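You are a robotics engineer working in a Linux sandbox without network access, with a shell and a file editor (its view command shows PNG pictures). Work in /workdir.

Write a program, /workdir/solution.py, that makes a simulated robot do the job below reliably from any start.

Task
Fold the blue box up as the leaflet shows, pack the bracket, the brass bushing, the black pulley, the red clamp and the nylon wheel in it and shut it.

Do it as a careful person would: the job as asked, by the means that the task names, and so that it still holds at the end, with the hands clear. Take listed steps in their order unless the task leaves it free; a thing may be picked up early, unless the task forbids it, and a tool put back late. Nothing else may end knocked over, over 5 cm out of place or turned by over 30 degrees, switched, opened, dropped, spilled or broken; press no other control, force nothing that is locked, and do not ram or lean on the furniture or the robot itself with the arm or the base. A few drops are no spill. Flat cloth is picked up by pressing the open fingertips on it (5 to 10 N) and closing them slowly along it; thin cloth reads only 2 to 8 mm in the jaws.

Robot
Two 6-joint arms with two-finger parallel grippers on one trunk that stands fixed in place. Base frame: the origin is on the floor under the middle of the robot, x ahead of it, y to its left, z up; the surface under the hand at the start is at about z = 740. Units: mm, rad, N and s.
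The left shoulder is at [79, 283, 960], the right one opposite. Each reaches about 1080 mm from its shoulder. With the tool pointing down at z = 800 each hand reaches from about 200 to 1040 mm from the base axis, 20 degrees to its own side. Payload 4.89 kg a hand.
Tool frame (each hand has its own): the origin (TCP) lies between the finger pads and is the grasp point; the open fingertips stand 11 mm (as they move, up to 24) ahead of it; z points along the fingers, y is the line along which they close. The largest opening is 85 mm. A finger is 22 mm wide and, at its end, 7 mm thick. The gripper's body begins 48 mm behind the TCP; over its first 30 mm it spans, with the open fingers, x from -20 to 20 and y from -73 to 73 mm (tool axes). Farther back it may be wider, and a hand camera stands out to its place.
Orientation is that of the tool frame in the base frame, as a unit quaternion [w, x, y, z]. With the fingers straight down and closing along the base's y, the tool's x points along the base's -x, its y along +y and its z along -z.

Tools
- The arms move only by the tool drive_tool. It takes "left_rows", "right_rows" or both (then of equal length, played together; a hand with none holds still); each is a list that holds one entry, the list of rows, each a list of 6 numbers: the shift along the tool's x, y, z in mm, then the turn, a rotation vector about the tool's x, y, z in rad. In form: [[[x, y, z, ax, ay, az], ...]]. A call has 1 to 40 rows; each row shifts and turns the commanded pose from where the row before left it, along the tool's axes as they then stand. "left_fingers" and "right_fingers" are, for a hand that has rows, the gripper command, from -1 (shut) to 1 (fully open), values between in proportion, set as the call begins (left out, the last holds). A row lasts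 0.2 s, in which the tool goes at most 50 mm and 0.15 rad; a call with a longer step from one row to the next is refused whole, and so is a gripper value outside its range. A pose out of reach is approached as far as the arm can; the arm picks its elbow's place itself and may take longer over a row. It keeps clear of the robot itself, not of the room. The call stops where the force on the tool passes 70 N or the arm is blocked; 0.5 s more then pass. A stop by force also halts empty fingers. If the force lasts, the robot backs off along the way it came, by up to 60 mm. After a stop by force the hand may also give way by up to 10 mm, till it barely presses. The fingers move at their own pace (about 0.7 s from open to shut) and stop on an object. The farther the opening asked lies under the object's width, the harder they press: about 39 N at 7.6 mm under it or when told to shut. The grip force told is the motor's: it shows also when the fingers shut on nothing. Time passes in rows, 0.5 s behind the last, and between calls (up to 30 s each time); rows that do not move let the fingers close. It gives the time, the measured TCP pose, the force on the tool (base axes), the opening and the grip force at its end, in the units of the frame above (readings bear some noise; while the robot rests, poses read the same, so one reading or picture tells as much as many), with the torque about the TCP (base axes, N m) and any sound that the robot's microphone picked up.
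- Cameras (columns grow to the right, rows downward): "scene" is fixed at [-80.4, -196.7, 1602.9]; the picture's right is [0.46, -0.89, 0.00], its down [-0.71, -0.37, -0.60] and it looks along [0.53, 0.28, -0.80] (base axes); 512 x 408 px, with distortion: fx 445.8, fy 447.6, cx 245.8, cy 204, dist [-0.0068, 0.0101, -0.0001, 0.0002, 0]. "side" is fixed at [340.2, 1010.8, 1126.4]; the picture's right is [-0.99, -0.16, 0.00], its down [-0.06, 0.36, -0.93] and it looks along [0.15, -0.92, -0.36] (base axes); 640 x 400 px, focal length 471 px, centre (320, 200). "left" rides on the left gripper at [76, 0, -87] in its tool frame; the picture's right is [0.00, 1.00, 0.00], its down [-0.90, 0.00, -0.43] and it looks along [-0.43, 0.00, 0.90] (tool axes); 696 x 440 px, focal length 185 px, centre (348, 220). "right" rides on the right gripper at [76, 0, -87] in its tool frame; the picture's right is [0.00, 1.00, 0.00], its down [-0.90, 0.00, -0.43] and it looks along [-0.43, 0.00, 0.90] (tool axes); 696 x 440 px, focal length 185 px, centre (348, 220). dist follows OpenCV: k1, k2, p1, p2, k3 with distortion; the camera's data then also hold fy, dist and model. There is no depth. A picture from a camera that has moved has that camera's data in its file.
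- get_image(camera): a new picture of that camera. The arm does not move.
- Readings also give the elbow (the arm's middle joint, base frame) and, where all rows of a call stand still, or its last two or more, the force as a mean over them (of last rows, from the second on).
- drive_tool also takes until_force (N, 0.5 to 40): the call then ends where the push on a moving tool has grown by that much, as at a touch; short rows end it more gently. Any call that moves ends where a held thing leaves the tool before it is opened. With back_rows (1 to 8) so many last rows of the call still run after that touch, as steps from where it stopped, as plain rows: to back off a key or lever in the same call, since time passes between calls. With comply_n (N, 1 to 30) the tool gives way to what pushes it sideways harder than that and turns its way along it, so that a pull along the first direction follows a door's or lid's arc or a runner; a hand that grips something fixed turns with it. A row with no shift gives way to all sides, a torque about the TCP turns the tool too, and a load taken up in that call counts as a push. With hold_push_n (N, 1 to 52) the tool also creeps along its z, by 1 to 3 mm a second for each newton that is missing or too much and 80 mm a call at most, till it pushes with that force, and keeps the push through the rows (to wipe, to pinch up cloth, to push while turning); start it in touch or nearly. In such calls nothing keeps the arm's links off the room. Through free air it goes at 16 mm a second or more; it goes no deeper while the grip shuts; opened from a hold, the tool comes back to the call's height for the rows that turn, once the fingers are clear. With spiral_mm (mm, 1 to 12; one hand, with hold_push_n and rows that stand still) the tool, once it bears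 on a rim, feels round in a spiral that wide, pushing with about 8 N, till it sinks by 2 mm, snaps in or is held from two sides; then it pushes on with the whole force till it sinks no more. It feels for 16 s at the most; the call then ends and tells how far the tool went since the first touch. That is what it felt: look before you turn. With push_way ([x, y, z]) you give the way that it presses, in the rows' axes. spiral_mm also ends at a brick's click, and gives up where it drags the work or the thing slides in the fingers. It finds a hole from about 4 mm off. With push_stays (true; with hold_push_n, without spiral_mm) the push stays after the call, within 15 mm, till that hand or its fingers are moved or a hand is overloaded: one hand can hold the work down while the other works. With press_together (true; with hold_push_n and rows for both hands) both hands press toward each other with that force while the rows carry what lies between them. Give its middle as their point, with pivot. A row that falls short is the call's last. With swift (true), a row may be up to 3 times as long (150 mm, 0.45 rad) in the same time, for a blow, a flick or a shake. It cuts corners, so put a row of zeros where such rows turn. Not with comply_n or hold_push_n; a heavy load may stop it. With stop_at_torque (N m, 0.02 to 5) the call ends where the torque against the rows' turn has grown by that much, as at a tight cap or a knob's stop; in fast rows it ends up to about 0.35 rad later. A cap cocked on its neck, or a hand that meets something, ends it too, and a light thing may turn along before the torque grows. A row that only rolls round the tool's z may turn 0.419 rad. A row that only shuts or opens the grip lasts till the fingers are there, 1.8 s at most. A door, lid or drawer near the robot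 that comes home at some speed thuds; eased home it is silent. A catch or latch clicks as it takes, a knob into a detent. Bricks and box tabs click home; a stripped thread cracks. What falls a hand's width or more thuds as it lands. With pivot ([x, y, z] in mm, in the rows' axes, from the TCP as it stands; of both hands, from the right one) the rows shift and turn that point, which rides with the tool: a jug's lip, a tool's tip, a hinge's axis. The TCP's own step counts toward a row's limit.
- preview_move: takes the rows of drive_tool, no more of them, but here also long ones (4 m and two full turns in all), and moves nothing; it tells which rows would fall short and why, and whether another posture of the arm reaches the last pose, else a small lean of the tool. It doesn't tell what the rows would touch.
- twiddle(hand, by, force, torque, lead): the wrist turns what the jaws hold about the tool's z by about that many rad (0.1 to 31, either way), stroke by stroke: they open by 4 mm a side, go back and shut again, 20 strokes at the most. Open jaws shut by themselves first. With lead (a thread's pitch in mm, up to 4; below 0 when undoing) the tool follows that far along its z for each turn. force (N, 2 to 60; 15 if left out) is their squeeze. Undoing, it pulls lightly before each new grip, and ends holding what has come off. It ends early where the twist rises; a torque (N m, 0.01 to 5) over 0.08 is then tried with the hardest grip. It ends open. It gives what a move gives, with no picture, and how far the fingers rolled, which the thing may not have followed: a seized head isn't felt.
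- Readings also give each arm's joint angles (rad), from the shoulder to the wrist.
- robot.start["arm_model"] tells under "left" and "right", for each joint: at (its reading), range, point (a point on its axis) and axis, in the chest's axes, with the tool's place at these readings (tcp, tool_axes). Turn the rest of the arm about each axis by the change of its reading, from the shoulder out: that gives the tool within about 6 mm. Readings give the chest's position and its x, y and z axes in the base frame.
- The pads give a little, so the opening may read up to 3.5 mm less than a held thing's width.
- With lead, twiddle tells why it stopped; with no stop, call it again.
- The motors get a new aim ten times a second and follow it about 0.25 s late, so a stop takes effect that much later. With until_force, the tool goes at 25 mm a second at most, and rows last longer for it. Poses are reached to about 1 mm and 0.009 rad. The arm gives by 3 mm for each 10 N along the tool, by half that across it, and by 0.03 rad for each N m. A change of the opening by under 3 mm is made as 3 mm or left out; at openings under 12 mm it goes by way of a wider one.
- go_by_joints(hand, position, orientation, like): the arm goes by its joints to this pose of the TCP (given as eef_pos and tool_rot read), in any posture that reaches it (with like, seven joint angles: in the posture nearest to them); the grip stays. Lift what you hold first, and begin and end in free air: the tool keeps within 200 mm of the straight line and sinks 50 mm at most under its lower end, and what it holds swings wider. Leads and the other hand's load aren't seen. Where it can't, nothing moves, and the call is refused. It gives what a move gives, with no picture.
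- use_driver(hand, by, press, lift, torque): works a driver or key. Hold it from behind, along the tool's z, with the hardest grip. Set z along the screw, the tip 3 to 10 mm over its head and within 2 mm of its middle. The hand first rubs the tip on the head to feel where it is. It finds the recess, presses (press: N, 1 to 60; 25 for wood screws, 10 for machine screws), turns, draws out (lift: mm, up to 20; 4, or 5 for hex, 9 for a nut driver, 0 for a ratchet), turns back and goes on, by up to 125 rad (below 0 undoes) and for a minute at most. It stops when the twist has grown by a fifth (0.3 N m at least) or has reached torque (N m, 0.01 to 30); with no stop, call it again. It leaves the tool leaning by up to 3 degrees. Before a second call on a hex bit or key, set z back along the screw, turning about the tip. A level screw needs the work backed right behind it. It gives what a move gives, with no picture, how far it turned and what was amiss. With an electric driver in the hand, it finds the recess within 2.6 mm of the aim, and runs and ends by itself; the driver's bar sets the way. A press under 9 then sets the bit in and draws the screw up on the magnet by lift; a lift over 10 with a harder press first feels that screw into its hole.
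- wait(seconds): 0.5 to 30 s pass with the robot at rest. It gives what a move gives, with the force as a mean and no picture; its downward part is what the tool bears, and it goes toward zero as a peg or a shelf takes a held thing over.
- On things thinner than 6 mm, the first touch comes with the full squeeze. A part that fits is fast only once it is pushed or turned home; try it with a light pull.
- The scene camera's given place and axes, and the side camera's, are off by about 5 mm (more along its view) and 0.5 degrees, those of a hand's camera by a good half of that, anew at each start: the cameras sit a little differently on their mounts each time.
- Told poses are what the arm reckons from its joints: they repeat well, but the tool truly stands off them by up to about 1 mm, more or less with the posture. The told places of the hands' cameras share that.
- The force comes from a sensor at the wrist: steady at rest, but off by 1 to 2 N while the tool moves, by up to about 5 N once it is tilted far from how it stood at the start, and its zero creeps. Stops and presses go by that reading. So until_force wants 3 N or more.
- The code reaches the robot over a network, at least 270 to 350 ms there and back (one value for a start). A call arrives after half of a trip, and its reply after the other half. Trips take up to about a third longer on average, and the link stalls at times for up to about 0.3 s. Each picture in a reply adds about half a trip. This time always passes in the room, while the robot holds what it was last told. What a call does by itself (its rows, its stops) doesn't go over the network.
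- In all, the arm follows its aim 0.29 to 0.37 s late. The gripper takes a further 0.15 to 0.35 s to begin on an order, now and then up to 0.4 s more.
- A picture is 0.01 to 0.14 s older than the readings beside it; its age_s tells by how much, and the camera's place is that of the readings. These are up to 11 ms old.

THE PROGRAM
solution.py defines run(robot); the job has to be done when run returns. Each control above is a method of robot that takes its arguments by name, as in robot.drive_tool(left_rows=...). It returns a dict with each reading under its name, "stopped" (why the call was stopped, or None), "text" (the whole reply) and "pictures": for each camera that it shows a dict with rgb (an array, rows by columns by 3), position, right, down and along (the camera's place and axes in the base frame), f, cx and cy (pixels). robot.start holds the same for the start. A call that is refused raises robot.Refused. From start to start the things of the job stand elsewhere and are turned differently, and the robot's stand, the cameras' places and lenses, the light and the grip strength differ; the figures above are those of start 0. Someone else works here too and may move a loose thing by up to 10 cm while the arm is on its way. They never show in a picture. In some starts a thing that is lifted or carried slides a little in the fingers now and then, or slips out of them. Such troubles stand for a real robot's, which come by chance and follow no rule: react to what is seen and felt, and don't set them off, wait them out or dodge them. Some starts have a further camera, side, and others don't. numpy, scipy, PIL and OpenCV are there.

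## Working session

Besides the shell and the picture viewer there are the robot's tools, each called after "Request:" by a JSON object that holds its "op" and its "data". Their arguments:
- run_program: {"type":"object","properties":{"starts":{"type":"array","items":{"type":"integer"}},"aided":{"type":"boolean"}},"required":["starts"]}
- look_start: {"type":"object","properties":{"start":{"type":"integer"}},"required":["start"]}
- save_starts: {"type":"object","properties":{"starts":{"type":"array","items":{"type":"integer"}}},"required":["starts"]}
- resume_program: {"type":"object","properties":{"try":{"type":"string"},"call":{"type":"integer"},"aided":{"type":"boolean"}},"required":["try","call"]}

Start 0 reads:
t: 0.0
left_eef_pos: [699.5, 374.8, 979.3]
left_tool_rot: [0.001, 0.0, 1.0, 0.0]
left_wrist_force: [0.0, 0.0, 0.0]
left_moment: [0.0, 0.0, 0.0]
left_grip_width: 85.2
left_gripper_force: 0.0
left_joint angles: [-0.14, 0.38, 0.0, 1.538, 1.92, 1.571, -0.14]
left_elbow: [217.2, 434.9, 1355.0]
right_eef_pos: [551.5, -218.1, 1013.8]
right_tool_rot: [0.0, 0.0, 1.0, 0.0]
right_wrist_force: [0.0, 0.0, 0.0]
right_moment: [0.0, 0.0, 0.0]
right_grip_width: 85.2
right_gripper_force: 0.0
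right_joint angles: [0.134, 0.101, 0.0, 1.799, 1.901, 1.571, 0.134]
right_elbow: [101.9, -406.8, 1383.1]
chest position: [-0.0, -0.0, 959.8]
chest axes: [[1.0, 0.0, 0.0], [0.0, 1.0, 0.0], [0.0, 0.0, 1.0]]
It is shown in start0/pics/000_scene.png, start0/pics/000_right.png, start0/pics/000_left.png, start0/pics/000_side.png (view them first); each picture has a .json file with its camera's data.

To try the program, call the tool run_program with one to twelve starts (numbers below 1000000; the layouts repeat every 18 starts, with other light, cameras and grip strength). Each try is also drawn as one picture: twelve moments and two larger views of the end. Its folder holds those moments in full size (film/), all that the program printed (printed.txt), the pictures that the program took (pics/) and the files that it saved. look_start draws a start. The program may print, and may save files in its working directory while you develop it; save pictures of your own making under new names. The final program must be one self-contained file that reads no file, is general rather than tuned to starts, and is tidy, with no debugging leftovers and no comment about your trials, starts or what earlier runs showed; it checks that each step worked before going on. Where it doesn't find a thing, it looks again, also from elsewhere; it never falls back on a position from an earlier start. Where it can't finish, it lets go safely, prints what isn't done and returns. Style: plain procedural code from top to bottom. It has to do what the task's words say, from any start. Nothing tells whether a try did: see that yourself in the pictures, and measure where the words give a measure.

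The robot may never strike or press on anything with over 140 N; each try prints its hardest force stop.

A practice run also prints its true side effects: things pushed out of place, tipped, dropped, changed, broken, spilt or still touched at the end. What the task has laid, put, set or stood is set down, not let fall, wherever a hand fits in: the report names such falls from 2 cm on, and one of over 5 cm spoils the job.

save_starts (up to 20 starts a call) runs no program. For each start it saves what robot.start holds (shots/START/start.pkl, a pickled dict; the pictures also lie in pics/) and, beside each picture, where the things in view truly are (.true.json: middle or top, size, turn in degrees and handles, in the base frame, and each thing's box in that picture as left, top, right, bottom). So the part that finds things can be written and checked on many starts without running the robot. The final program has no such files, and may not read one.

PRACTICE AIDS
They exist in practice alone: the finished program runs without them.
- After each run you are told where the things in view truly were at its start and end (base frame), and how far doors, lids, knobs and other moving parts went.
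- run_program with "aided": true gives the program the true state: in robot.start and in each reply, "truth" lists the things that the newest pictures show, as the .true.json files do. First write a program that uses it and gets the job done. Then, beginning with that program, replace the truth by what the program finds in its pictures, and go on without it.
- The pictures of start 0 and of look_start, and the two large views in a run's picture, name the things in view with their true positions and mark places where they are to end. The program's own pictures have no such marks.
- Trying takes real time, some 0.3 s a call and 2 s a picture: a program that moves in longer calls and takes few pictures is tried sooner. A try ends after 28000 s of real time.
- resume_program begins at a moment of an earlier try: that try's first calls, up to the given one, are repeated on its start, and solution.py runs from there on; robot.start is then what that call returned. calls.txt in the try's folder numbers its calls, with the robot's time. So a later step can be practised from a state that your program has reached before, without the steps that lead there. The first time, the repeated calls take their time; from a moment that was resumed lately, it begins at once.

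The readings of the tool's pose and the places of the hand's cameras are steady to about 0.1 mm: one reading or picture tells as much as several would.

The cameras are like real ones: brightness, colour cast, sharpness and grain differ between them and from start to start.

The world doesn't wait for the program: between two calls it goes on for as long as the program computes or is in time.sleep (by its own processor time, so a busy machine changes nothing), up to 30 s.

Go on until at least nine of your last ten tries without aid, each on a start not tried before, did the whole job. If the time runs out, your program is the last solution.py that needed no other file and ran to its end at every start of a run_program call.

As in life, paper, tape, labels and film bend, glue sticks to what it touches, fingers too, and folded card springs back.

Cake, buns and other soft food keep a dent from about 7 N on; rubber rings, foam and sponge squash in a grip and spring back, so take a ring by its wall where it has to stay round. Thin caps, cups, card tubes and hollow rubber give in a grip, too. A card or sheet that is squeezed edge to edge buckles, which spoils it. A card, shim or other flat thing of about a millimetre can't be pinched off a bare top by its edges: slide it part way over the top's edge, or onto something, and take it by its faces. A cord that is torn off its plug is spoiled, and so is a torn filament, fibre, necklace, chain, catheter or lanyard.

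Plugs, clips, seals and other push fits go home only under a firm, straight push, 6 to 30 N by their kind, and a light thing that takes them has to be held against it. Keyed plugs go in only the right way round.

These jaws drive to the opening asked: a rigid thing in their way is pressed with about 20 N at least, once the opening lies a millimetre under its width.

```bash
cd /workdir; ls -laR . | head -50; cat start0/pics/*.json; nproc; free -g; python3 -c "import cv2, scipy, numpy; print(cv2.__version__, scipy.__version__, numpy.__version__)"; pip list 2>/dev/null
```

```text
.:
total 16
drwxr-xr-x  4 agent agent 4096 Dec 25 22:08 .
drwxr-xr-x 22 root  root  4096 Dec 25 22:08 ..
drwxr-xr-x  2 agent agent 4096 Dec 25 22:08 pics
drwxr-xr-x  3 agent agent 4096 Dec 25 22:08 start0

./pics:
total 8
drwxr-xr-x 2 agent agent 4096 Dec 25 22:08 .
drwxr-xr-x 4 agent agent 4096 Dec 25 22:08 ..

./start0:
total 12
drwxr-xr-x 3 agent agent 4096 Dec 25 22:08 .
drwxr-xr-x 4 agent agent 4096 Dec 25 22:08 ..
drwxr-xr-x 2 agent agent 4096 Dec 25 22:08 pics

./start0/pics:
total 1580
drwxr-xr-x 2 agent agent   4096 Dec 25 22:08 .
drwxr-xr-x 3 agent agent   4096 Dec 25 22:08 ..
-rw-r--r-- 1 agent agent    192 Jan  1  1970 000_left.json
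-rw-r--r-- 1 agent agent 476364 Jan  1  1970 000_left.png
-rw-r--r-- 1 agent agent    195 Jan  1  1970 000_right.json
-rw-r--r-- 1 agent agent 396913 Jan  1  1970 000_right.png
-rw-r--r-- 1 agent agent    276 Jan  1  1970 000_scene.json
-rw-r--r-- 1 agent agent 330206 Jan  1  1970 000_scene.png
-rw-r--r-- 1 agent agent    197 Jan  1  1970 000_side.json
-rw-r--r-- 1 agent agent 384580 Jan  1  1970 000_side.png
{"position": [622.5, 374.4, 1065.9], "right": [-0.0004, 1.0, 0.0021], "down": [0.902, -0.0005, 0.4319], "along": [0.4319, 0.0021, -0.902], "f": 185.3, "cx": 348.0, "cy": 220.0, "age_s": 0.114}{"position": [475.2, -218.5, 1099.9], "right": [-0.0004, 1.0, 0.0015], "down": [0.9025, -0.0003, 0.4306], "along": [0.4306, 0.0015, -0.9025], "f": 185.3, "cx": 348.0, "cy": 220.0, "age_s": 0.117}{"position": [-80.4, -196.7, 1602.9], "right": [0.4605, -0.8877, 0.0], "down": [-0.7116, -0.3691, -0.5978], "along": [0.5307, 0.2753, -0.8016], "f": 445.8, "cx": 245.8, "cy": 204.0, "fy": 447.6, "dist": [-0.0068, 0.0101, -0.0001, 0.0002, 0], "model": "radial", "age_s": 0.119}{"position": [340.2, 1010.8, 1126.4], "right": [-0.9872, -0.1593, 0.0], "down": [-0.0577, 0.3574, -0.9322], "along": [0.1485, -0.9203, -0.362], "f": 471.4, "cx": 320.0, "cy": 200.0, "age_s": 0.106}2
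               total        used        free      shared  buff/cache   available
Mem:               3           0           3           0           0           3
Swap:              0           0           0
4.12.0 1.16.1 2.3.5
```

View /workdir/start0/pics/000_scene.png

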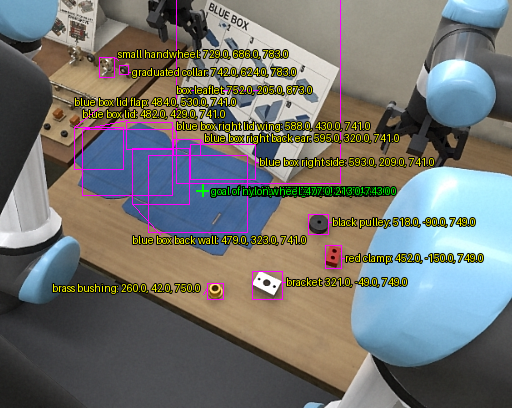

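View /workdir/start0/pics/000_right.png

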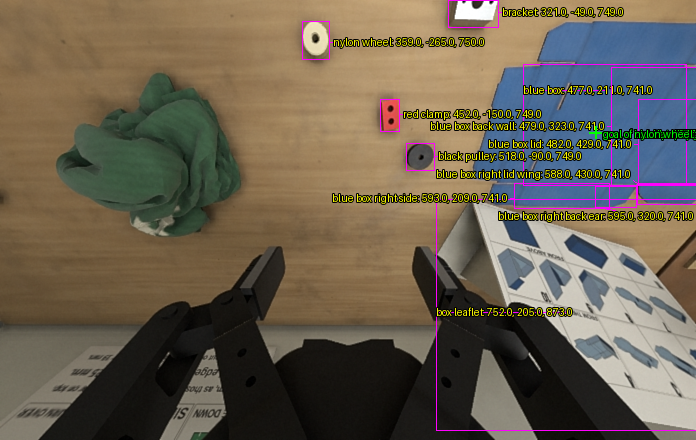

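View /workdir/start0/pics/000_left.png

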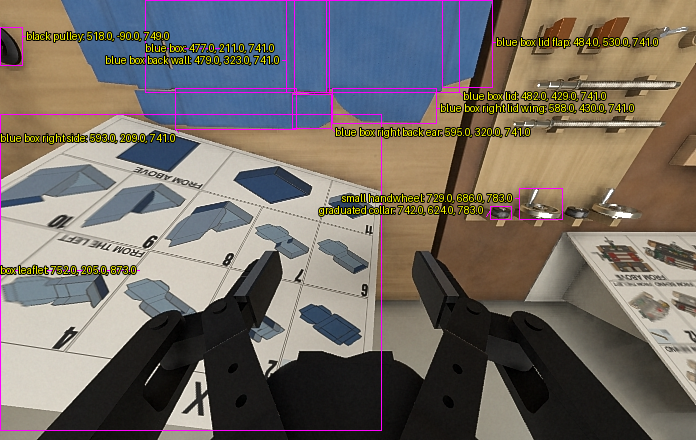

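View /workdir/start0/pics/000_side.png

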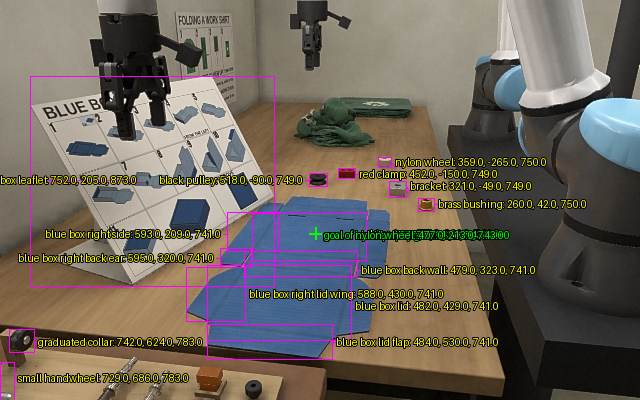

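Request:
{"op": "save_starts", "data": {"starts": [0,1,2,3,4,5,6,7,8,9,10,11,12,13,14,15,16,17]}}

```text
shots/0: start.pkl, pics/000_scene.true.json, pics/000_right.true.json, pics/000_left.true.json, pics/000_side.true.json
shots/1: start.pkl, pics/000_scene.true.json, pics/000_right.true.json, pics/000_left.true.json, pics/000_side.true.json
shots/2: start.pkl, pics/000_scene.true.json, pics/000_right.true.json, pics/000_left.true.json, pics/000_side.true.json
shots/3: start.pkl, pics/000_scene.true.json, pics/000_right.true.json, pics/000_left.true.json, pics/000_side.true.json
shots/4: start.pkl, pics/000_scene.true.json, pics/000_right.true.json, pics/000_left.true.json, pics/000_side.true.json
shots/5: start.pkl, pics/000_scene.true.json, pics/000_right.true.json, pics/000_left.true.json, pics/000_side.true.json
shots/6: start.pkl, pics/000_scene.true.json, pics/000_right.true.json, pics/000_left.true.json, pics/000_side.true.json
shots/7: start.pkl, pics/000_scene.true.json, pics/000_right.true.json, pics/000_left.true.json, pics/000_side.true.json
shots/8: start.pkl, pics/000_scene.true.json, pics/000_right.true.json, pics/000_left.true.json, pics/000_side.true.json
shots/9: start.pkl, pics/000_scene.true.json, pics/000_right.true.json, pics/000_left.true.json, pics/000_side.true.json
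shots/10: start.pkl, pics/000_scene.true.json, pics/000_right.true.json, pics/000_left.true.json, pics/000_side.true.json
shots/11: start.pkl, pics/000_scene.true.json, pics/000_right.true.json, pics/000_left.true.json, pics/000_side.true.json
shots/12: start.pkl, pics/000_scene.true.json, pics/000_right.true.json, pics/000_left.true.json, pics/000_side.true.json
shots/13: start.pkl, pics/000_scene.true.json, pics/000_right.true.json, pics/000_left.true.json, pics/000_side.true.json
shots/14: start.pkl, pics/000_scene.true.json, pics/000_right.true.json, pics/000_left.true.json, pics/000_side.true.json
shots/15: start.pkl, pics/000_scene.true.json, pics/000_right.true.json, pics/000_left.true.json, pics/000_side.true.json
shots/16: start.pkl, pics/000_scene.true.json, pics/000_right.true.json, pics/000_left.true.json, pics/000_side.true.json
shots/17: start.pkl, pics/000_scene.true.json, pics/000_right.true.json, pics/000_left.true.json, pics/000_side.true.json
```

```bash
cd /workdir; ls -R shots/0; cat shots/0/pics/*.true.json | head -150; python3 -c "
import pickle
d=pickle.load(open('shots/0/start.pkl','rb'))
for k,v in d.items():
    if k=='pictures':
        for c,p in v.items(): print(c,{a:(b.shape if hasattr(b,'shape') and a=='rgb' else b) for a,b in p.items()})
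    else: print(k,repr(v)[:3000])
"
```

```text
shots/0:
pics
start.pkl

shots/0/pics:
000_left.json
000_left.png
000_left.true.json
000_right.json
000_right.png
000_right.true.json
000_scene.json
000_scene.png
000_scene.true.json
000_side.json
000_side.png
000_side.true.json
{"time_s": 0.0, "things": [{"name": "blue box", "centre": [477.0, 211.0, 741.0], "size": [183.0, 173.0, 3.0], "yaw": -1.0, "tilt": 0, "foot_top_z": [740.0, 743.0], "box": [145, 0, 294, 92]}, {"name": "bracket", "centre": [321.0, -49.0, 749.0], "size": [52.0, 36.0, 19.0], "yaw": -91.0, "tilt": 0, "foot_top_z": [740.0, 759.0]}, {"name": "blue box inside", "top": [477.0, 213.0, 743.0], "size": [156.0, 136.0], "yaw": -1.0}, {"name": "brass bushing", "centre": [260.0, 42.0, 750.0], "size": [32.0, 32.0, 20.0], "yaw": 122.0, "tilt": 0, "foot_top_z": [740.0, 760.0]}, {"name": "black pulley", "centre": [518.0, -90.0, 749.0], "size": [44.0, 44.0, 18.0], "yaw": -85.0, "tilt": 0, "foot_top_z": [740.0, 758.0], "box": [0, 27, 22, 65]}, {"name": "red clamp", "centre": [452.0, -150.0, 749.0], "size": [42.0, 26.0, 18.0], "yaw": 9.0, "tilt": 0, "foot_top_z": [740.0, 758.0]}, {"name": "nylon wheel", "centre": [359.0, -265.0, 750.0], "size": [36.0, 36.0, 20.0], "yaw": -138.0, "tilt": 0, "foot_top_z": [740.0, 760.0]}, {"name": "box leaflet", "centre": [752.0, 205.0, 873.0], "size": [420.0, 193.0, 265.0], "yaw": -107.0, "tilt": 0, "foot_top_z": [740.0, 1005.0], "box": [0, 114, 381, 430]}, {"name": "blue box right back ear", "centre": [595.0, 320.0, 741.0], "handles": [[592.0, 341.0, 741.0]], "moves": "turns", "axis": [1.0, -0.02, 0.0], "pivot": [596.0, 292.0, 741.0], "now": 0.0, "shut_open": [90.0, 0.0], "box": [292, 94, 331, 128]}, {"name": "blue box right lid wing", "centre": [588.0, 430.0, 741.0], "handles": [[602.0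, 441.0, 741.0]], "moves": "turns", "axis": [-0.02, -1.0, 0.0], "pivot": [569.0, 427.0, 741.0], "now": 0.0, "shut_open": [90.0, 0.0], "box": [332, 88, 436, 123]}, {"name": "blue box right side", "centre": [593.0, 209.0, 741.0], "moves": "turns", "axis": [-0.02, -1.0, 0.0], "pivot": [569.0, 210.0, 741.0], "now": 0.0, "shut_open": [90.0, 0.0], "box": [175, 88, 296, 129]}, {"name": "graduated collar", "centre": [742.0, 624.0, 783.0], "size": [24.0, 24.0, 12.0], "yaw": -90.0, "tilt": 90, "foot_top_z": [771.0, 795.0], "box": [490, 206, 511, 219]}, {"name": "blue box lid", "centre": [482.0, 429.0, 741.0], "moves": "turns", "axis": [1.0, -0.02, 0.0], "pivot": [480.0, 347.0, 741.0], "now": 0.0, "shut_open": [90.0, 0.0], "box": [326, 0, 459, 92]}, {"name": "blue box back wall", "centre": [479.0, 323.0, 741.0], "moves": "turns", "axis": [1.0, -0.02, 0.0], "pivot": [479.0, 298.0, 741.0], "now": -0.0, "shut_open": [90.0, 0.0], "box": [286, 0, 329, 92]}, {"name": "blue box lid flap", "centre": [484.0, 530.0, 741.0], "handles": [[484.0, 543.0, 741.0]], "moves": "turns", "axis": [1.0, -0.02, 0.0], "pivot": [483.0, 510.0, 741.0], "now": 0.0, "shut_open": [90.0, 0.0], "box": [442, 0, 492, 87]}, {"name": "small handwheel", "centre": [729.0, 686.0, 783.0], "size": [48.0, 49.0, 41.0], "yaw": -90.0, "tilt": 90, "foot_top_z": [758.0, 807.0], "box": [519, 188, 562, 219]}]}{"time_s": 0.0, "things": [{"name": "blue box", "centre": [477.0, 211.0, 741.0], "size": [183.0, 173.0, 3.0], "yaw": -1.0, "tilt": 0, "foot_top_z": [740.0, 743.0], "box": [523, 64, 686, 185]}, {"name": "bracket", "centre": [321.0, -49.0, 749.0], "size": [52.0, 36.0, 19.0], "yaw": -91.0, "tilt": 0, "foot_top_z": [740.0, 759.0], "box": [448, 0, 498, 27]}, {"name": "blue box inside", "top": [477.0, 213.0, 743.0], "size": [156.0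, 136.0], "yaw": -1.0}, {"name": "brass bushing", "centre": [260.0, 42.0, 750.0], "size": [32.0, 32.0, 20.0], "yaw": 122.0, "tilt": 0, "foot_top_z": [740.0, 760.0]}, {"name": "black pulley", "centre": [518.0, -90.0, 749.0], "size": [44.0, 44.0, 18.0], "yaw": -85.0, "tilt": 0, "foot_top_z": [740.0, 758.0], "box": [406, 143, 434, 170]}, {"name": "red clamp", "centre": [452.0, -150.0, 749.0], "size": [42.0, 26.0, 18.0], "yaw": 9.0, "tilt": 0, "foot_top_z": [740.0, 758.0], "box": [380, 99, 399, 131]}, {"name": "nylon wheel", "centre": [359.0, -265.0, 750.0], "size": [36.0, 36.0, 20.0], "yaw": -138.0, "tilt": 0, "foot_top_z": [740.0, 760.0], "box": [302, 21, 329, 59]}, {"name": "box leaflet", "centre": [752.0, 205.0, 873.0], "size": [420.0, 193.0, 265.0], "yaw": -107.0, "tilt": 0, "foot_top_z": [740.0, 1005.0], "box": [436, 199, 696, 430]}, {"name": "blue box right back ear", "centre": [595.0, 320.0, 741.0], "handles": [[592.0, 341.0, 741.0]], "moves": "turns", "axis": [1.0, -0.02, 0.0], "pivot": [596.0, 292.0, 741.0], "now": 0.0, "shut_open": [90.0, 0.0], "box": [595, 186, 636, 207]}, {"name": "blue box right lid wing", "centre": [588.0, 430.0, 741.0], "handles": [[602.0, 441.0, 741.0]], "moves": "turns", "axis": [-0.02, -1.0, 0.0], "pivot": [569.0, 427.0, 741.0], "now": 0.0, "shut_open": [90.0, 0.0], "box": [637, 183, 696, 204]}, {"name": "blue box right side", "centre": [593.0, 209.0, 741.0], "moves": "turns", "axis": [-0.02, -1.0, 0.0], "pivot": [569.0, 210.0, 741.0], "now": 0.0, "shut_open": [90.0, 0.0], "box": [514, 183, 609, 208]}, {"name": "graduated collar", "centre": [742.0, 624.0, 783.0], "size": [24.0, 24.0, 12.0], "yaw": -90.0, "tilt": 90, "foot_top_z": [771.0, 795.0]}, {"name": "blue box lid", "centre": [482.0, 429.0, 741.0], "moves": "turns", "axis": [1.0, -0.02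, 0.0], "pivot": [480.0, 347.0, 741.0], "now": 0.0, "shut_open": [90.0, 0.0], "box": [638, 99, 696, 184]}, {"name": "blue box back wall", "centre": [479.0, 323.0, 741.0], "moves": "turns", "axis": [1.0, -0.02, 0.0], "pivot": [479.0, 298.0, 741.0], "now": -0.0, "shut_open": [90.0, 0.0], "box": [611, 67, 696, 185]}, {"name": "blue box lid flap", "centre": [484.0, 530.0, 741.0], "handles": [[484.0, 543.0, 741.0]], "moves": "turns", "axis": [1.0, -0.02, 0.0], "pivot": [483.0, 510.0, 741.0], "now": 0.0, "shut_open": [90.0, 0.0]}, {"name": "small handwheel", "centre": [729.0, 686.0, 783.0], "size": [48.0, 49.0, 41.0], "yaw": -90.0, "tilt": 90, "foot_top_z": [758.0, 807.0]}]}{"time_s": 0.0, "things": [{"name": "blue box", "centre": [477.0, 211.0, 741.0], "size": [183.0, 173.0, 3.0], "yaw": -1.0, "tilt": 0, "foot_top_z": [740.0, 743.0], "box": [148, 155, 247, 232]}, {"name": "bracket", "centre": [321.0, -49.0, 749.0], "size": [52.0, 36.0, 19.0], "yaw": -91.0, "tilt": 0, "foot_top_z": [740.0, 759.0], "box": [252, 271, 282, 299]}, {"name": "blue box inside", "top": [477.0, 213.0, 743.0], "size": [156.0, 136.0], "yaw": -1.0}, {"name": "brass bushing", "centre": [260.0, 42.0, 750.0], "size": [32.0, 32.0, 20.0], "yaw": 122.0, "tilt": 0, "foot_top_z": [740.0, 760.0], "box": [207, 283, 223, 299]}, {"name": "black pulley", "centre": [518.0, -90.0, 749.0], "size": [44.0, 44.0, 18.0], "yaw": -85.0, "tilt": 0, "foot_top_z": [740.0, 758.0], "box": [308, 214, 328, 234]}, {"name": "red clamp", "centre": [452.0, -150.0, 749.0], "size": [42.0, 26.0, 18.0], "yaw": 9.0, "tilt": 0, "foot_top_z": [740.0, 758.0], "box": [325, 245, 341, 268]}, {"name": "nylon wheel", "centre": [359.0, -265.0, 750.0], "size": [36.0, 36.0, 20.0], "yaw": -138.0, "tilt": 0, "foot_top_z": [740.0, 760.0]}, {"name": "box leaflet",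 "centre": [752.0, 205.0, 873.0], "size": [420.0, 193.0, 265.0], "yaw": -107.0, "tilt": 0, "foot_top_z": [740.0, 1005.0], "box": [176, -3, 340, 183]}, {"name": "blue box right back ear", "centre": [595.0, 320.0, 741.0], "handles": [[592.0, 341.0, 741.0]], "moves": "turns", "axis": [1.0, -0.02, 0.0], "pivot": [596.0, 292.0, 741.0], "now": 0.0, "shut_open": [90.0, 0.0], "box": [173, 139, 200, 155]}, {"name": "blue box right lid wing", "centre": [588.0, 430.0, 741.0], "handles": [[602.0, 441.0, 741.0]], "moves": "turns", "axis": [-0.02, -1.0, 0.0], "pivot": [569.0, 427.0, 741.0], "now": 0.0, "shut_open": [90.0, 0.0], "box": [126, 122, 172, 149]}, {"name": "blue box right side", "centre": [593.0, 209.0, 741.0], "moves": "turns", "axis": [-0.02, -1.0, 0.0], "pivot": [569.0, 210.0, 741.0], "now": 0.0, "shut_open": [90.0, 0.0], "box": [190, 144, 255, 179]}, {"name": "graduated collar", "centre": [742.0, 624.0, 783.0], "size": [24.0, 24.0, 12.0], "yaw": -90.0, "tilt": 90, "foot_top_z": [771.0, 795.0], "box": [119, 65, 128, 74]}, {"name": "blue box lid", "centre": [482.0, 429.0, 741.0], "moves": "turns", "axis": [1.0, -0.02, 0.0], "pivot": [480.0, 347.0, 741.0], "now": 0.0, "shut_open": [90.0, 0.0], "box": [82, 129, 172, 195]}, {"name": "blue box back wall", "centre": [479.0, 323.0, 741.0], "moves": "turns", "axis": [1.0, -0.02, 0.0], "pivot": [479.0, 298.0, 741.0], "now": -0.0, "shut_open": [90.0, 0.0], "box": [132, 148, 189, 204]}, {"name": "blue box lid flap", "centre": [484.0, 530.0, 741.0], "handles": [[484.0, 543.0, 741.0]], "moves": "turns", "axis": [1.0, -0.02, 0.0], "pivot": [483.0, 510.0, 741.0], "now": 0.0, "shut_open": [90.0, 0.0], "box": [74, 127, 123, 169]}, {"name": "small handwheel", "centre": [729.0, 686.0, 783.0], "size": [48.0, 49.0, 41.0], "yaw": -90.0, "tilt":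 90, "foot_top_z": [758.0, 807.0], "box": [99, 57, 114, 77]}]}{"time_s": 0.0, "things": [{"name": "blue box", "centre": [477.0, 211.0, 741.0], "size": [183.0, 173.0, 3.0], "yaw": -1.0, "tilt": 0, "foot_top_z": [740.0, 743.0], "box": [252, 213, 366, 260]}, {"name": "bracket", "centre": [321.0, -49.0, 749.0], "size": [52.0, 36.0, 19.0], "yaw": -91.0, "tilt": 0, "foot_top_z": [740.0, 759.0], "box": [389, 181, 406, 197]}, {"name": "blue box inside", "top": [477.0, 213.0, 743.0], "size": [156.0, 136.0], "yaw": -1.0}, {"name": "brass bushing", "centre": [260.0, 42.0, 750.0], "size": [32.0, 32.0, 20.0], "yaw": 122.0, "tilt": 0, "foot_top_z": [740.0, 760.0], "box": [418, 198, 434, 211]}, {"name": "black pulley", "centre": [518.0, -90.0, 749.0], "size": [44.0, 44.0, 18.0], "yaw": -85.0, "tilt": 0, "foot_top_z": [740.0, 758.0], "box": [309, 173, 327, 186]}, {"name": "red clamp", "centre": [452.0, -150.0, 749.0], "size": [42.0, 26.0, 18.0], "yaw": 9.0, "tilt": 0, "foot_top_z": [740.0, 758.0], "box": [338, 168, 355, 178]}, {"name": "nylon wheel", "centre": [359.0, -265.0, 750.0], "size": [36.0, 36.0, 20.0], "yaw": -138.0, "tilt": 0, "foot_top_z": [740.0, 760.0], "box": [378, 157, 391, 167]}, {"name": "box leaflet", "centre": [752.0, 205.0, 873.0], "size": [420.0, 193.0, 265.0], "yaw": -107.0, "tilt": 0, "foot_top_z": [740.0, 1005.0], "box": [30, 76, 274, 286]}, {"name": "blue box right back ear", "centre": [595.0, 320.0, 741.0], "handles": [[592.0, 341.0, 741.0]], "moves": "turns", "axis": [1.0, -0.02, 0.0], "pivot": [596.0, 292.0, 741.0], "now": 0.0, "shut_open": [90.0, 0.0], "box": [220, 248, 251, 267]}, {"name": "blue box right lid wing", "centre": [588.0, 430.0, 741.0], "handles": [[602.0, 441.0, 741.0]], "moves": "turns", "axis": [-0.02, -1.0, 0.0], "pivot": [569.0, 427.0, 741.0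], "now": 0.0, "shut_open": [90.0, 0.0], "box": [186, 267, 245, 321]}, {"name": "blue box right side", "centre": [593.0, 209.0, 741.0], "moves": "turns", "axis": [-0.02, -1.0, 0.0], "pivot": [569.0, 210.0, 741.0], "now": 0.0, "shut_open": [90.0, 0.0], "box": [227, 212, 278, 251]}, {"name": "graduated collar", "centre": [742.0, 624.0, 783.0], "size": [24.0, 24.0, 12.0], "yaw": -90.0, "tilt": 90, "foot_top_z": [771.0, 795.0], "box": [9, 329, 34, 352]}, {"name": "blue box lid", "centre": [482.0, 429.0, 741.0], "moves": "turns", "axis": [1.0, -0.02, 0.0], "pivot": [480.0, 347.0, 741.0], "now": 0.0, "shut_open": [90.0, 0.0], "box": [207, 265, 351, 340]}, {"name": "blue box back wall", "centre": [479.0, 323.0, 741.0], "moves": "turns", "axis": [1.0, -0.02, 0.0], "pivot": [479.0, 298.0, 741.0], "now": -0.0, "shut_open": [90.0, 0.0], "box": [244, 251, 357, 276]}, {"name": "blue box lid flap", "centre": [484.0, 530.0, 741.0], "handles": [[484.0, 543.0, 741.0]], "moves": "turns", "axis": [1.0, -0.02, 0.0], "pivot": [483.0, 510.0, 741.0], "now": 0.0, "shut_open": [90.0, 0.0], "box": [207, 324, 332, 359]}, {"name": "small handwheel", "centre": [729.0, 686.0, 783.0], "size": [48.0, 49.0, 41.0], "yaw": -90.0, "tilt": 90, "foot_top_z": [758.0, 807.0], "box": [0, 362, 14, 400]}]}stopped None
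text 't: 0.0\nleft_eef_pos: [699.5, 374.8, 979.3]\nleft_tool_rot: [0.001, 0.0, 1.0, 0.0]\nleft_wrist_force: [0.0, 0.0, 0.0]\nleft_moment: [0.0, 0.0, 0.0]\nleft_grip_width: 85.2\nleft_gripper_force: 0.0\nleft_joint angles: [-0.14, 0.38, 0.0, 1.538, 1.92, 1.571, -0.14]\nleft_elbow: [217.2, 434.9, 1355.0]\nright_eef_pos: [551.5, -218.1, 1013.8]\nright_tool_rot: [0.0, 0.0, 1.0, 0.0]\nright_wrist_force: [0.0, 0.0, 0.0]\nright_moment: [0.0, 0.0, 0.0]\nright_grip_width: 85.2\nright_gripper_force: 0.0\nright_joint angles: [0.134, 0.101, 0.0, 1.799, 1.901, 1.571, 0.134]\nright_elbow: [101.9, -406.8, 1383.1]\nchest position: [-0.0, -0.0, 959.8]\nchest axes: [[1.0, 0.0, 0.0], [0.0, 1.0, 0.0], [0.0, 0.0, 1.0]]'
t 0.0
left_eef_pos [699.5, 374.8, 979.3]
left_tool_rot [0.001, 0.0, 1.0, 0.0]
left_wrist_force [0.0, 0.0, 0.0]
left_moment [0.0, 0.0, 0.0]
left_grip_width 85.2
left_gripper_force 0.0
left_joint angles [-0.14, 0.38, 0.0, 1.538, 1.92, 1.571, -0.14]
left_elbow [217.2, 434.9, 1355.0]
right_eef_pos [551.5, -218.1, 1013.8]
right_tool_rot [0.0, 0.0, 1.0, 0.0]
right_wrist_force [0.0, 0.0, 0.0]
right_moment [0.0, 0.0, 0.0]
right_grip_width 85.2
right_gripper_force 0.0
right_joint angles [0.134, 0.101, 0.0, 1.799, 1.901, 1.571, 0.134]
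right_elbow [101.9, -406.8, 1383.1]
chest position [-0.0, -0.0, 959.8]
chest axes [[1.0, 0.0, 0.0], [0.0, 1.0, 0.0], [0.0, 0.0, 1.0]]
scene {'position': array([ -80.4, -196.7, 1602.9]), 'right': array([ 0.4605, -0.8877,  0.    ]), 'down': array([-0.7116, -0.3691, -0.5978]), 'along': array([ 0.5307,  0.2753, -0.8016]), 'f': 445.8, 'cx': 245.8, 'cy': 204.0, 'fy': 447.6, 'dist': array([-0.0068,  0.0101, -0.0001,  0.0002,  0.    ]), 'model': 'radial', 'age_s': 0.119, 'rgb': (408, 512, 3)}
right {'position': array([ 475.2, -218.5, 1099.9]), 'right': array([-4.0e-04,  1.0e+00,  1.5e-03]), 'down': array([ 9.025e-01, -3.000e-04,  4.306e-01]), 'along': array([ 0.4306,  0.0015, -0.9025]), 'f': 185.3, 'cx': 348.0, 'cy': 220.0, 'age_s': 0.117, 'rgb': (440, 696, 3)}
left {'position': array([ 622.5,  374.4, 1065.9]), 'right': array([-4.0e-04,  1.0e+00,  2.1e-03]), 'down': array([ 9.020e-01, -5.000e-04,  4.319e-01]), 'along': array([ 0.4319,  0.0021, -0.902 ]), 'f': 185.3, 'cx': 348.0, 'cy': 220.0, 'age_s': 0.114, 'rgb': (440, 696, 3)}
side {'position': array([ 340.2, 1010.8, 1126.4]), 'right': array([-0.9872, -0.1593,  0.    ]), 'down': array([-0.0577,  0.3574, -0.9322]), 'along': array([ 0.1485, -0.9203, -0.362 ]), 'f': 471.4, 'cx': 320.0, 'cy': 200.0, 'age_s': 0.106, 'rgb': (400, 640, 3)}
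arm_model {'left': {'at': [-0.13963, 0.38048, 0.0, 1.53798, 1.92039, 1.57115, -0.1398], 'range': [[-2.96706, 2.96706], [-1.65806, 1.95477], [0.0, 0.0], [0.03491, 2.86234], [-1.15192, 4.76475], [-2.96706, 2.96706], [-3.05433, 3.05433]], 'point': [[60.0, 420.0, 0.0], [79.2, 283.3, 0.0], [79.2, 283.3, 0.0], [217.3, 435.0, 394.6], [582.2, 486.3, 261.1], [599.9, 360.6, 261.1], [699.1, 374.6, 161.3]], 'axis': [[0.0, 0.0, -1.0], [-0.1392, 0.9903, 0.0], [0.0, 0.0, 0.0], [-0.1392, 0.9903, 0.0], [0.1392, -0.9903, 0.0], [0.9903, 0.1392, 0.0019], [-0.0018, -0.0006, 1.0]], 'slides': [False, False, False, False, False, False, False], 'tcp': [699.4, 374.7, 19.2], 'tool_axes': [[-1.0, 0.0002, -0.0018], [0.0002, 1.0, 0.0006], [0.0018, 0.0006, -1.0]]}, 'right': {'at': [0.13491, 0.10175, 0.0, 1.79926, 1.90136, 1.5708, 0.13509], 'range': [[-2.96706, 2.96706], [-1.65806, 1.95477], [0.0, 0.0], [0.03491, 2.86234], [-1.15192, 4.76475], [-2.96706, 2.96706], [-3.05433, 3.05433]], 'point': [[60.0, -420.0, 0.0], [41.4, -283.3, 0.0], [41.4, -283.3, 0.0], [101.9, -407.3, 422.8], [469.3, -357.4, 295.7], [452.2, -231.5, 295.7], [551.4, -218.1, 195.7]], 'axis': [[0.0, 0.0, 1.0], [-0.1345, 0.9909, 0.0], [0.0, 0.0, 0.0], [-0.1345, 0.9909, 0.0], [0.1345, -0.9909, 0.0], [-0.9909, -0.1345, -0.0004], [0.0003, 0.0001, -1.0]], 'slides': [False, False, False, False, False, False, False], 'tcp': [551.4, -218.1, 53.7], 'tool_axes': [[-1.0, 0.0002, -0.0003], [0.0002, 1.0, 0.0001], [0.0003, 0.0001, -1.0]]}}
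```

```bash
cd /workdir; mkdir -p tmp; cat > tmp/overview.py <<'E'
import pickle, json, numpy as np, cv2
ims=[]
for s in range(18):
    d=pickle.load(open(f'shots/{s}/start.pkl','rb'))
    t=json.load(open(f'shots/{s}/pics/000_scene.true.json'))['things']
    print(s, d['left_eef_pos'], d['right_eef_pos'], list(d['pictures']), d['pictures']['scene']['position'], d['chest position'])
    for x in t:
        if 'size' in x and 'centre' in x: print('    ',x['name'],x['centre'],x['size'],x['yaw'])
    print('    ',[x['name'] for x in t if 'moves' in x])
    ims.append(cv2.resize(d['pictures']['scene']['rgb'][:,:,::-1],(512,408)))
for k in range(3):
    cv2.imwrite(f'tmp/ov{k}.png',np.vstack([np.hstack(ims[k*6+r*3:k*6+r*3+3]) for r in range(2)]))
E
python3 tmp/overview.py
```

```text
0 [699.5, 374.8, 979.3] [551.5, -218.1, 1013.8] ['scene', 'right', 'left', 'side'] [ -80.4 -196.7 1602.9] [-0.0, -0.0, 959.8]
     blue box [477.0, 211.0, 741.0] [183.0, 173.0, 3.0] -1.0
     bracket [321.0, -49.0, 749.0] [52.0, 36.0, 19.0] -91.0
     brass bushing [260.0, 42.0, 750.0] [32.0, 32.0, 20.0] 122.0
     black pulley [518.0, -90.0, 749.0] [44.0, 44.0, 18.0] -85.0
     red clamp [452.0, -150.0, 749.0] [42.0, 26.0, 18.0] 9.0
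     nylon wheel [359.0, -265.0, 750.0] [36.0, 36.0, 20.0] -138.0
     box leaflet [752.0, 205.0, 873.0] [420.0, 193.0, 265.0] -107.0
     graduated collar [742.0, 624.0, 783.0] [24.0, 24.0, 12.0] -90.0
     small handwheel [729.0, 686.0, 783.0] [48.0, 49.0, 41.0] -90.0
     ['blue box right back ear', 'blue box right lid wing', 'blue box right side', 'blue box lid', 'blue box back wall', 'blue box lid flap']
1 [544.1, 135.2, 1038.9] [705.8, -325.7, 991.2] ['scene', 'right', 'left', 'side'] [ -58.6  656.2 1543.5] [-0.0, -0.0, 960.1]
     blue box [433.0, 171.0, 741.0] [183.0, 173.0, 3.0] 1.0
     bracket [318.0, -206.0, 749.0] [52.0, 36.0, 19.0] 0.0
     brass bushing [360.0, -72.0, 750.0] [32.0, 32.0, 20.0] 18.0
     black pulley [378.0, -138.0, 749.0] [44.0, 44.0, 18.0] 129.0
     red clamp [445.0, -87.0, 749.0] [42.0, 26.0, 18.0] -112.0
     nylon wheel [485.0, -194.0, 750.0] [36.0, 36.0, 20.0] 177.0
     box leaflet [723.0, 253.0, 873.0] [420.0, 193.0, 265.0] -78.0
     ['blue box right side', 'blue box right front ear', 'blue box front wall', 'blue box right back ear', 'blue box wall top', 'blue box inner wall', 'blue box back wall']
2 [594.0, 324.4, 987.6] [652.5, -143.7, 1018.2] ['scene', 'right', 'left', 'side'] [ 191.5 -231.8 1589.6] [0.0, 0.1, 960.1]
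     blue box [562.0, 257.0, 741.0] [183.0, 173.0, 3.0] 16.0
     bracket [367.0, -13.0, 749.0] [52.0, 36.0, 19.0] -135.0
     brass bushing [552.0, 17.0, 750.0] [32.0, 32.0, 20.0] -160.0
     black pulley [515.0, -70.0, 749.0] [44.0, 44.0, 18.0] 67.0
     red clamp [673.0, -111.0, 749.0] [42.0, 26.0, 18.0] -5.0
     nylon wheel [594.0, -85.0, 750.0] [36.0, 36.0, 20.0] 49.0
     ['blue box back wall', 'blue box right side', 'blue box right back ear', 'blue box lid', 'blue box front wall', 'blue box left back ear', 'blue box left side', 'blue box right lid wing', 'blue box right front ear']
3 [569.9, 177.7, 1058.0] [491.2, -348.8, 1036.2] ['scene', 'right', 'left', 'side'] [ 142.3  814.7 1365.5] [0.1, -0.1, 959.9]
     blue box [536.0, 132.0, 741.0] [183.0, 173.0, 3.0] -12.0
     bracket [490.0, -230.0, 749.0] [52.0, 36.0, 19.0] -62.0
     brass bushing [616.0, -291.0, 750.0] [32.0, 32.0, 20.0] -84.0
     black pulley [579.0, -208.0, 749.0] [44.0, 44.0, 18.0] 100.0
     red clamp [415.0, -160.0, 749.0] [42.0, 26.0, 18.0] 107.0
     nylon wheel [361.0, -27.0, 750.0] [36.0, 36.0, 20.0] 13.0
     box leaflet [800.0, 172.0, 873.0] [420.0, 193.0, 265.0] -96.0
     ['blue box back wall', 'blue box right side', 'blue box right back ear', 'blue box left side', 'blue box left back ear', 'blue box front wall', 'blue box lid', 'blue box right front ear']
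4 [611.6, 283.6, 1016.5] [639.3, -341.7, 1006.4] ['scene', 'right', 'left', 'side'] [1135.4 -621.9 1837.4] [0.1, 0.0, 959.8]
     blue box [655.0, 92.0, 741.0] [183.0, 173.0, 3.0] 50.0
     bracket [892.0, -226.0, 749.0] [52.0, 36.0, 19.0] 87.0
     brass bushing [759.0, -152.0, 750.0] [32.0, 32.0, 20.0] -108.0
     black pulley [968.0, 106.0, 749.0] [44.0, 44.0, 18.0] -72.0
     red clamp [828.0, -190.0, 749.0] [42.0, 26.0, 18.0] 113.0
     nylon wheel [850.0, -56.0, 750.0] [36.0, 36.0, 20.0] 55.0
     bronze half nut [453.0, 492.0, 761.0] [15.0, 24.0, 25.0] -45.0
     ['blue box right back ear', 'blue box right lid wing', 'blue box back wall', 'blue box lid', 'blue box right side', 'blue box lid flap', 'blue box left lid wing', 'blue box left back ear']
5 [547.4, 120.4, 1076.9] [506.3, -321.3, 1050.9] ['scene', 'right', 'left', 'side'] [ 272.6  686.6 1458.7] [-0.1, -0.1, 959.8]
     blue box [419.0, 66.0, 741.0] [183.0, 173.0, 3.0] -21.0
     bracket [596.0, -117.0, 749.0] [52.0, 36.0, 19.0] -3.0
     brass bushing [340.0, -178.0, 750.0] [32.0, 32.0, 20.0] 9.0
     black pulley [590.0, -31.0, 749.0] [44.0, 44.0, 18.0] 64.0
     red clamp [502.0, -207.0, 749.0] [42.0, 26.0, 18.0] 112.0
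     nylon wheel [509.0, -341.0, 750.0] [36.0, 36.0, 20.0] 2.0
     box leaflet [790.0, 138.0, 873.0] [420.0, 193.0, 265.0] -100.0
     ['blue box right back ear', 'blue box right side', 'blue box back wall', 'blue box right lid wing', 'blue box lid', 'blue box right front ear', 'blue box left back ear', 'blue box front wall']
6 [601.7, 330.4, 988.0] [551.3, -100.4, 989.3] ['scene', 'right', 'left', 'side'] [ -41.3 1116.4 1542.7] [0.2, 0.1, 959.9]
     blue box [592.0, 297.0, 741.0] [183.0, 173.0, 3.0] -29.0
     bracket [428.0, 19.0, 749.0] [52.0, 36.0, 19.0] -138.0
     brass bushing [506.0, 100.0, 750.0] [32.0, 32.0, 20.0] 101.0
     black pulley [530.0, -81.0, 749.0] [44.0, 44.0, 18.0] -20.0
     red clamp [652.0, -77.0, 749.0] [42.0, 26.0, 18.0] 10.0
     nylon wheel [731.0, 44.0, 750.0] [36.0, 36.0, 20.0] -142.0
     ['blue box back wall', 'blue box left side', 'blue box right side', 'blue box left back ear', 'blue box front wall', 'blue box right back ear', 'blue box wall top', 'blue box left front ear', 'blue box lid']
7 [606.5, 282.8, 1038.9] [625.6, -259.4, 1043.7] ['scene', 'right', 'left', 'side'] [ 141.7 -594.  1339.6] [-0.0, 0.0, 960.0]
     blue box [488.0, 173.0, 741.0] [183.0, 173.0, 3.0] 0.0
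     bracket [604.0, -251.0, 749.0] [52.0, 36.0, 19.0] -141.0
     brass bushing [520.0, -115.0, 750.0] [32.0, 32.0, 20.0] -24.0
     black pulley [683.0, 27.0, 749.0] [44.0, 44.0, 18.0] -100.0
     red clamp [420.0, -113.0, 749.0] [42.0, 26.0, 18.0] -100.0
     nylon wheel [623.0, -101.0, 750.0] [36.0, 36.0, 20.0] -8.0
     box leaflet [837.0, 302.0, 873.0] [420.0, 193.0, 265.0] -86.0
     ['blue box right back ear', 'blue box right side', 'blue box right lid wing', 'blue box back wall', 'blue box lid', 'blue box right front ear', 'blue box left back ear', 'blue box lid flap']
8 [572.8, 274.5, 1063.9] [544.1, -135.7, 996.4] ['scene', 'right', 'left', 'side'] [-141.8 1128.7 1550.2] [0.1, -0.2, 960.0]
     blue box [404.0, 252.0, 741.0] [183.0, 173.0, 3.0] 9.0
     bracket [357.0, -180.0, 749.0] [52.0, 36.0, 19.0] -155.0
     brass bushing [584.0, -53.0, 750.0] [32.0, 32.0, 20.0] -174.0
     black pulley [505.0, -139.0, 749.0] [44.0, 44.0, 18.0] 21.0
     red clamp [497.0, -22.0, 749.0] [42.0, 26.0, 18.0] -148.0
     nylon wheel [389.0, -15.0, 750.0] [36.0, 36.0, 20.0] -59.0
     box leaflet [785.0, 228.0, 873.0] [420.0, 193.0, 265.0] -76.0
     ['blue box right side', 'blue box right front ear', 'blue box right back ear', 'blue box inner wall', 'blue box wall top', 'blue box front wall', 'blue box back wall']
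9 [606.9, 130.1, 1045.6] [519.6, -441.1, 1058.7] ['scene', 'right', 'left', 'side'] [ 226.   715.6 1498.3] [-0.0, 0.1, 960.1]
     blue box [410.0, 106.0, 741.0] [183.0, 173.0, 3.0] 0.0
     bracket [498.0, -163.0, 749.0] [52.0, 36.0, 19.0] 109.0
     brass bushing [222.0, -127.0, 750.0] [32.0, 32.0, 20.0] 120.0
     black pulley [338.0, -347.0, 749.0] [44.0, 44.0, 18.0] -83.0
     red clamp [564.0, -247.0, 749.0] [42.0, 26.0, 18.0] 65.0
     nylon wheel [371.0, -175.0, 750.0] [36.0, 36.0, 20.0] -57.0
     box leaflet [735.0, 21.0, 873.0] [420.0, 193.0, 265.0] -101.0
     ['blue box right side', 'blue box right back ear', 'blue box right front ear', 'blue box back wall', 'blue box right lid wing', 'blue box front wall', 'blue box wall top']
10 [574.4, 146.6, 1012.4] [575.3, -287.0, 998.6] ['scene', 'right', 'left', 'side'] [ 177.5  879.2 1452. ] [0.1, 0.0, 960.0]
     blue box [464.0, 230.0, 741.0] [183.0, 173.0, 3.0] 29.0
     bracket [423.0, -68.0, 749.0] [52.0, 36.0, 19.0] -111.0
     brass bushing [653.0, -149.0, 750.0] [32.0, 32.0, 20.0] -109.0
     black pulley [352.0, -165.0, 749.0] [44.0, 44.0, 18.0] -113.0
     red clamp [696.0, -89.0, 749.0] [42.0, 26.0, 18.0] 130.0
     nylon wheel [490.0, -217.0, 750.0] [36.0, 36.0, 20.0] -98.0
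     box leaflet [783.0, 259.0, 873.0] [420.0, 193.0, 265.0] -82.0
     ['blue box wall top', 'blue box front wall', 'blue box right front ear', 'blue box inner wall', 'blue box right side', 'blue box left front ear', 'blue box left side']
11 [556.6, 60.5, 1064.8] [546.0, -538.4, 1023.5] ['scene', 'right', 'left', 'side'] [ 814.2 -590.2 1621.8] [-0.0, 0.0, 960.0]
     blue box [536.0, 22.0, 741.0] [183.0, 173.0, 3.0] 4.0
     bracket [365.0, -305.0, 749.0] [52.0, 36.0, 19.0] -146.0
     brass bushing [690.0, -301.0, 750.0] [32.0, 32.0, 20.0] 30.0
     black pulley [384.0, -219.0, 749.0] [44.0, 44.0, 18.0] 117.0
     red clamp [632.0, -262.0, 749.0] [42.0, 26.0, 18.0] -92.0
     nylon wheel [469.0, -275.0, 750.0] [36.0, 36.0, 20.0] -34.0
     box leaflet [797.0, 156.0, 873.0] [420.0, 193.0, 265.0] -93.0
     ['blue box back wall', 'blue box right side', 'blue box right back ear', 'blue box left side', 'blue box front wall', 'blue box left back ear', 'blue box right front ear']
12 [578.9, 319.2, 987.3] [517.4, -216.3, 1065.6] ['scene', 'right', 'left', 'side'] [ -60.1  688.6 1334.1] [-0.0, 0.0, 960.1]
     blue box [494.0, 215.0, 741.0] [183.0, 173.0, 3.0] -32.0
     bracket [442.0, -41.0, 749.0] [52.0, 36.0, 19.0] -5.0
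     brass bushing [639.0, -48.0, 750.0] [32.0, 32.0, 20.0] 17.0
     black pulley [518.0, -153.0, 749.0] [44.0, 44.0, 18.0] 36.0
     red clamp [362.0, -99.0, 749.0] [42.0, 26.0, 18.0] -172.0
     nylon wheel [643.0, 31.0, 750.0] [36.0, 36.0, 20.0] 7.0
     ['blue box back wall', 'blue box lid', 'blue box right back ear', 'blue box right lid wing', 'blue box left back ear', 'blue box left lid wing', 'blue box right side', 'blue box lid flap', 'blue box left side']
13 [516.5, 216.9, 1030.2] [712.4, -339.4, 1004.1] ['scene', 'right', 'left', 'side'] [  49.5 1056.8 1674.5] [-0.0, -0.2, 960.0]
     blue box [449.0, 175.0, 741.0] [183.0, 173.0, 3.0] 14.0
     bracket [452.0, -129.0, 749.0] [52.0, 36.0, 19.0] 154.0
     brass bushing [468.0, -199.0, 750.0] [32.0, 32.0, 20.0] 43.0
     black pulley [555.0, -49.0, 749.0] [44.0, 44.0, 18.0] 86.0
     red clamp [380.0, -75.0, 749.0] [42.0, 26.0, 18.0] -17.0
     nylon wheel [662.0, 22.0, 750.0] [36.0, 36.0, 20.0] 71.0
     ['blue box right side', 'blue box right back ear', 'blue box back wall', 'blue box right front ear', 'blue box front wall', 'blue box wall top', 'blue box left side', 'blue box right lid wing']
14 [541.0, 299.8, 978.7] [619.2, -276.5, 1043.8] ['scene', 'right', 'left', 'side'] [ 229.2 -362.7 1674.4] [0.1, -0.0, 960.0]
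     blue box [496.0, 172.0, 741.0] [183.0, 173.0, 3.0] 31.0
     bracket [623.0, -171.0, 749.0] [52.0, 36.0, 19.0] 126.0
     brass bushing [531.0, -102.0, 750.0] [32.0, 32.0, 20.0] 6.0
     black pulley [465.0, -81.0, 749.0] [44.0, 44.0, 18.0] 65.0
     red clamp [699.0, -61.0, 749.0] [42.0, 26.0, 18.0] -93.0
     nylon wheel [638.0, -45.0, 750.0] [36.0, 36.0, 20.0] 27.0
     ['blue box right back ear', 'blue box right side', 'blue box back wall', 'blue box right lid wing', 'blue box lid', 'blue box right front ear', 'blue box left back ear', 'blue box front wall', 'blue box left side']
15 [646.1, 29.6, 982.5] [463.7, -369.3, 1059.1] ['scene', 'right', 'left', 'side'] [-182.7 1226.6 1861.3] [-0.1, -0.0, 960.0]
     blue box [442.0, 57.0, 741.0] [183.0, 173.0, 3.0] 17.0
     bracket [575.0, -322.0, 749.0] [52.0, 36.0, 19.0] 100.0
     brass bushing [402.0, -227.0, 750.0] [32.0, 32.0, 20.0] 17.0
     black pulley [431.0, -345.0, 749.0] [44.0, 44.0, 18.0] 81.0
     red clamp [679.0, -221.0, 749.0] [42.0, 26.0, 18.0] -67.0
     nylon wheel [592.0, -164.0, 750.0] [36.0, 36.0, 20.0] -112.0
     box leaflet [759.0, 108.0, 873.0] [420.0, 193.0, 265.0] -91.0
     ['blue box right front ear', 'blue box right side', 'blue box front wall', 'blue box wall top', 'blue box inner wall', 'blue box right back ear', 'blue box back wall', 'blue box left front ear']
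16 [656.8, 387.7, 1066.9] [653.6, -252.3, 983.8] ['scene', 'right', 'left', 'side'] [ 237.1  809.3 1564.5] [-0.0, -0.0, 960.1]
     blue box [557.0, 245.0, 741.0] [183.0, 173.0, 3.0] 3.0
     bracket [569.0, -201.0, 749.0] [52.0, 36.0, 19.0] -99.0
     brass bushing [507.0, -24.0, 750.0] [32.0, 32.0, 20.0] 36.0
     black pulley [382.0, -3.0, 749.0] [44.0, 44.0, 18.0] -119.0
     red clamp [376.0, 161.0, 749.0] [42.0, 26.0, 18.0] 64.0
     nylon wheel [687.0, -38.0, 750.0] [36.0, 36.0, 20.0] -130.0
     box leaflet [789.0, 302.0, 873.0] [420.0, 193.0, 265.0] -86.0
     ['blue box right back ear', 'blue box right lid wing', 'blue box back wall', 'blue box lid', 'blue box right side', 'blue box lid flap', 'blue box left back ear']
17 [671.1, 421.7, 1026.2] [545.2, -130.0, 972.3] ['scene', 'right', 'left', 'side'] [   3.6  -65.7 1660.6] [-0.0, -0.0, 960.1]
     blue box [455.0, 244.0, 741.0] [183.0, 173.0, 3.0] 15.0
     bracket [349.0, -186.0, 749.0] [52.0, 36.0, 19.0] -99.0
     brass bushing [404.0, -1.0, 750.0] [32.0, 32.0, 20.0] 32.0
     black pulley [558.0, -135.0, 749.0] [44.0, 44.0, 18.0] 73.0
     red clamp [300.0, -25.0, 749.0] [42.0, 26.0, 18.0] 94.0
     nylon wheel [463.0, -43.0, 750.0] [36.0, 36.0, 20.0] -6.0
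     graduated collar [792.0, 674.0, 783.0] [24.0, 24.0, 12.0] -90.0
     box leaflet [832.0, 143.0, 873.0] [420.0, 193.0, 265.0] -108.0
     ['blue box right back ear', 'blue box inner wall', 'blue box right side', 'blue box wall top', 'blue box right lid wing', 'blue box front wall', 'blue box left front ear']
```

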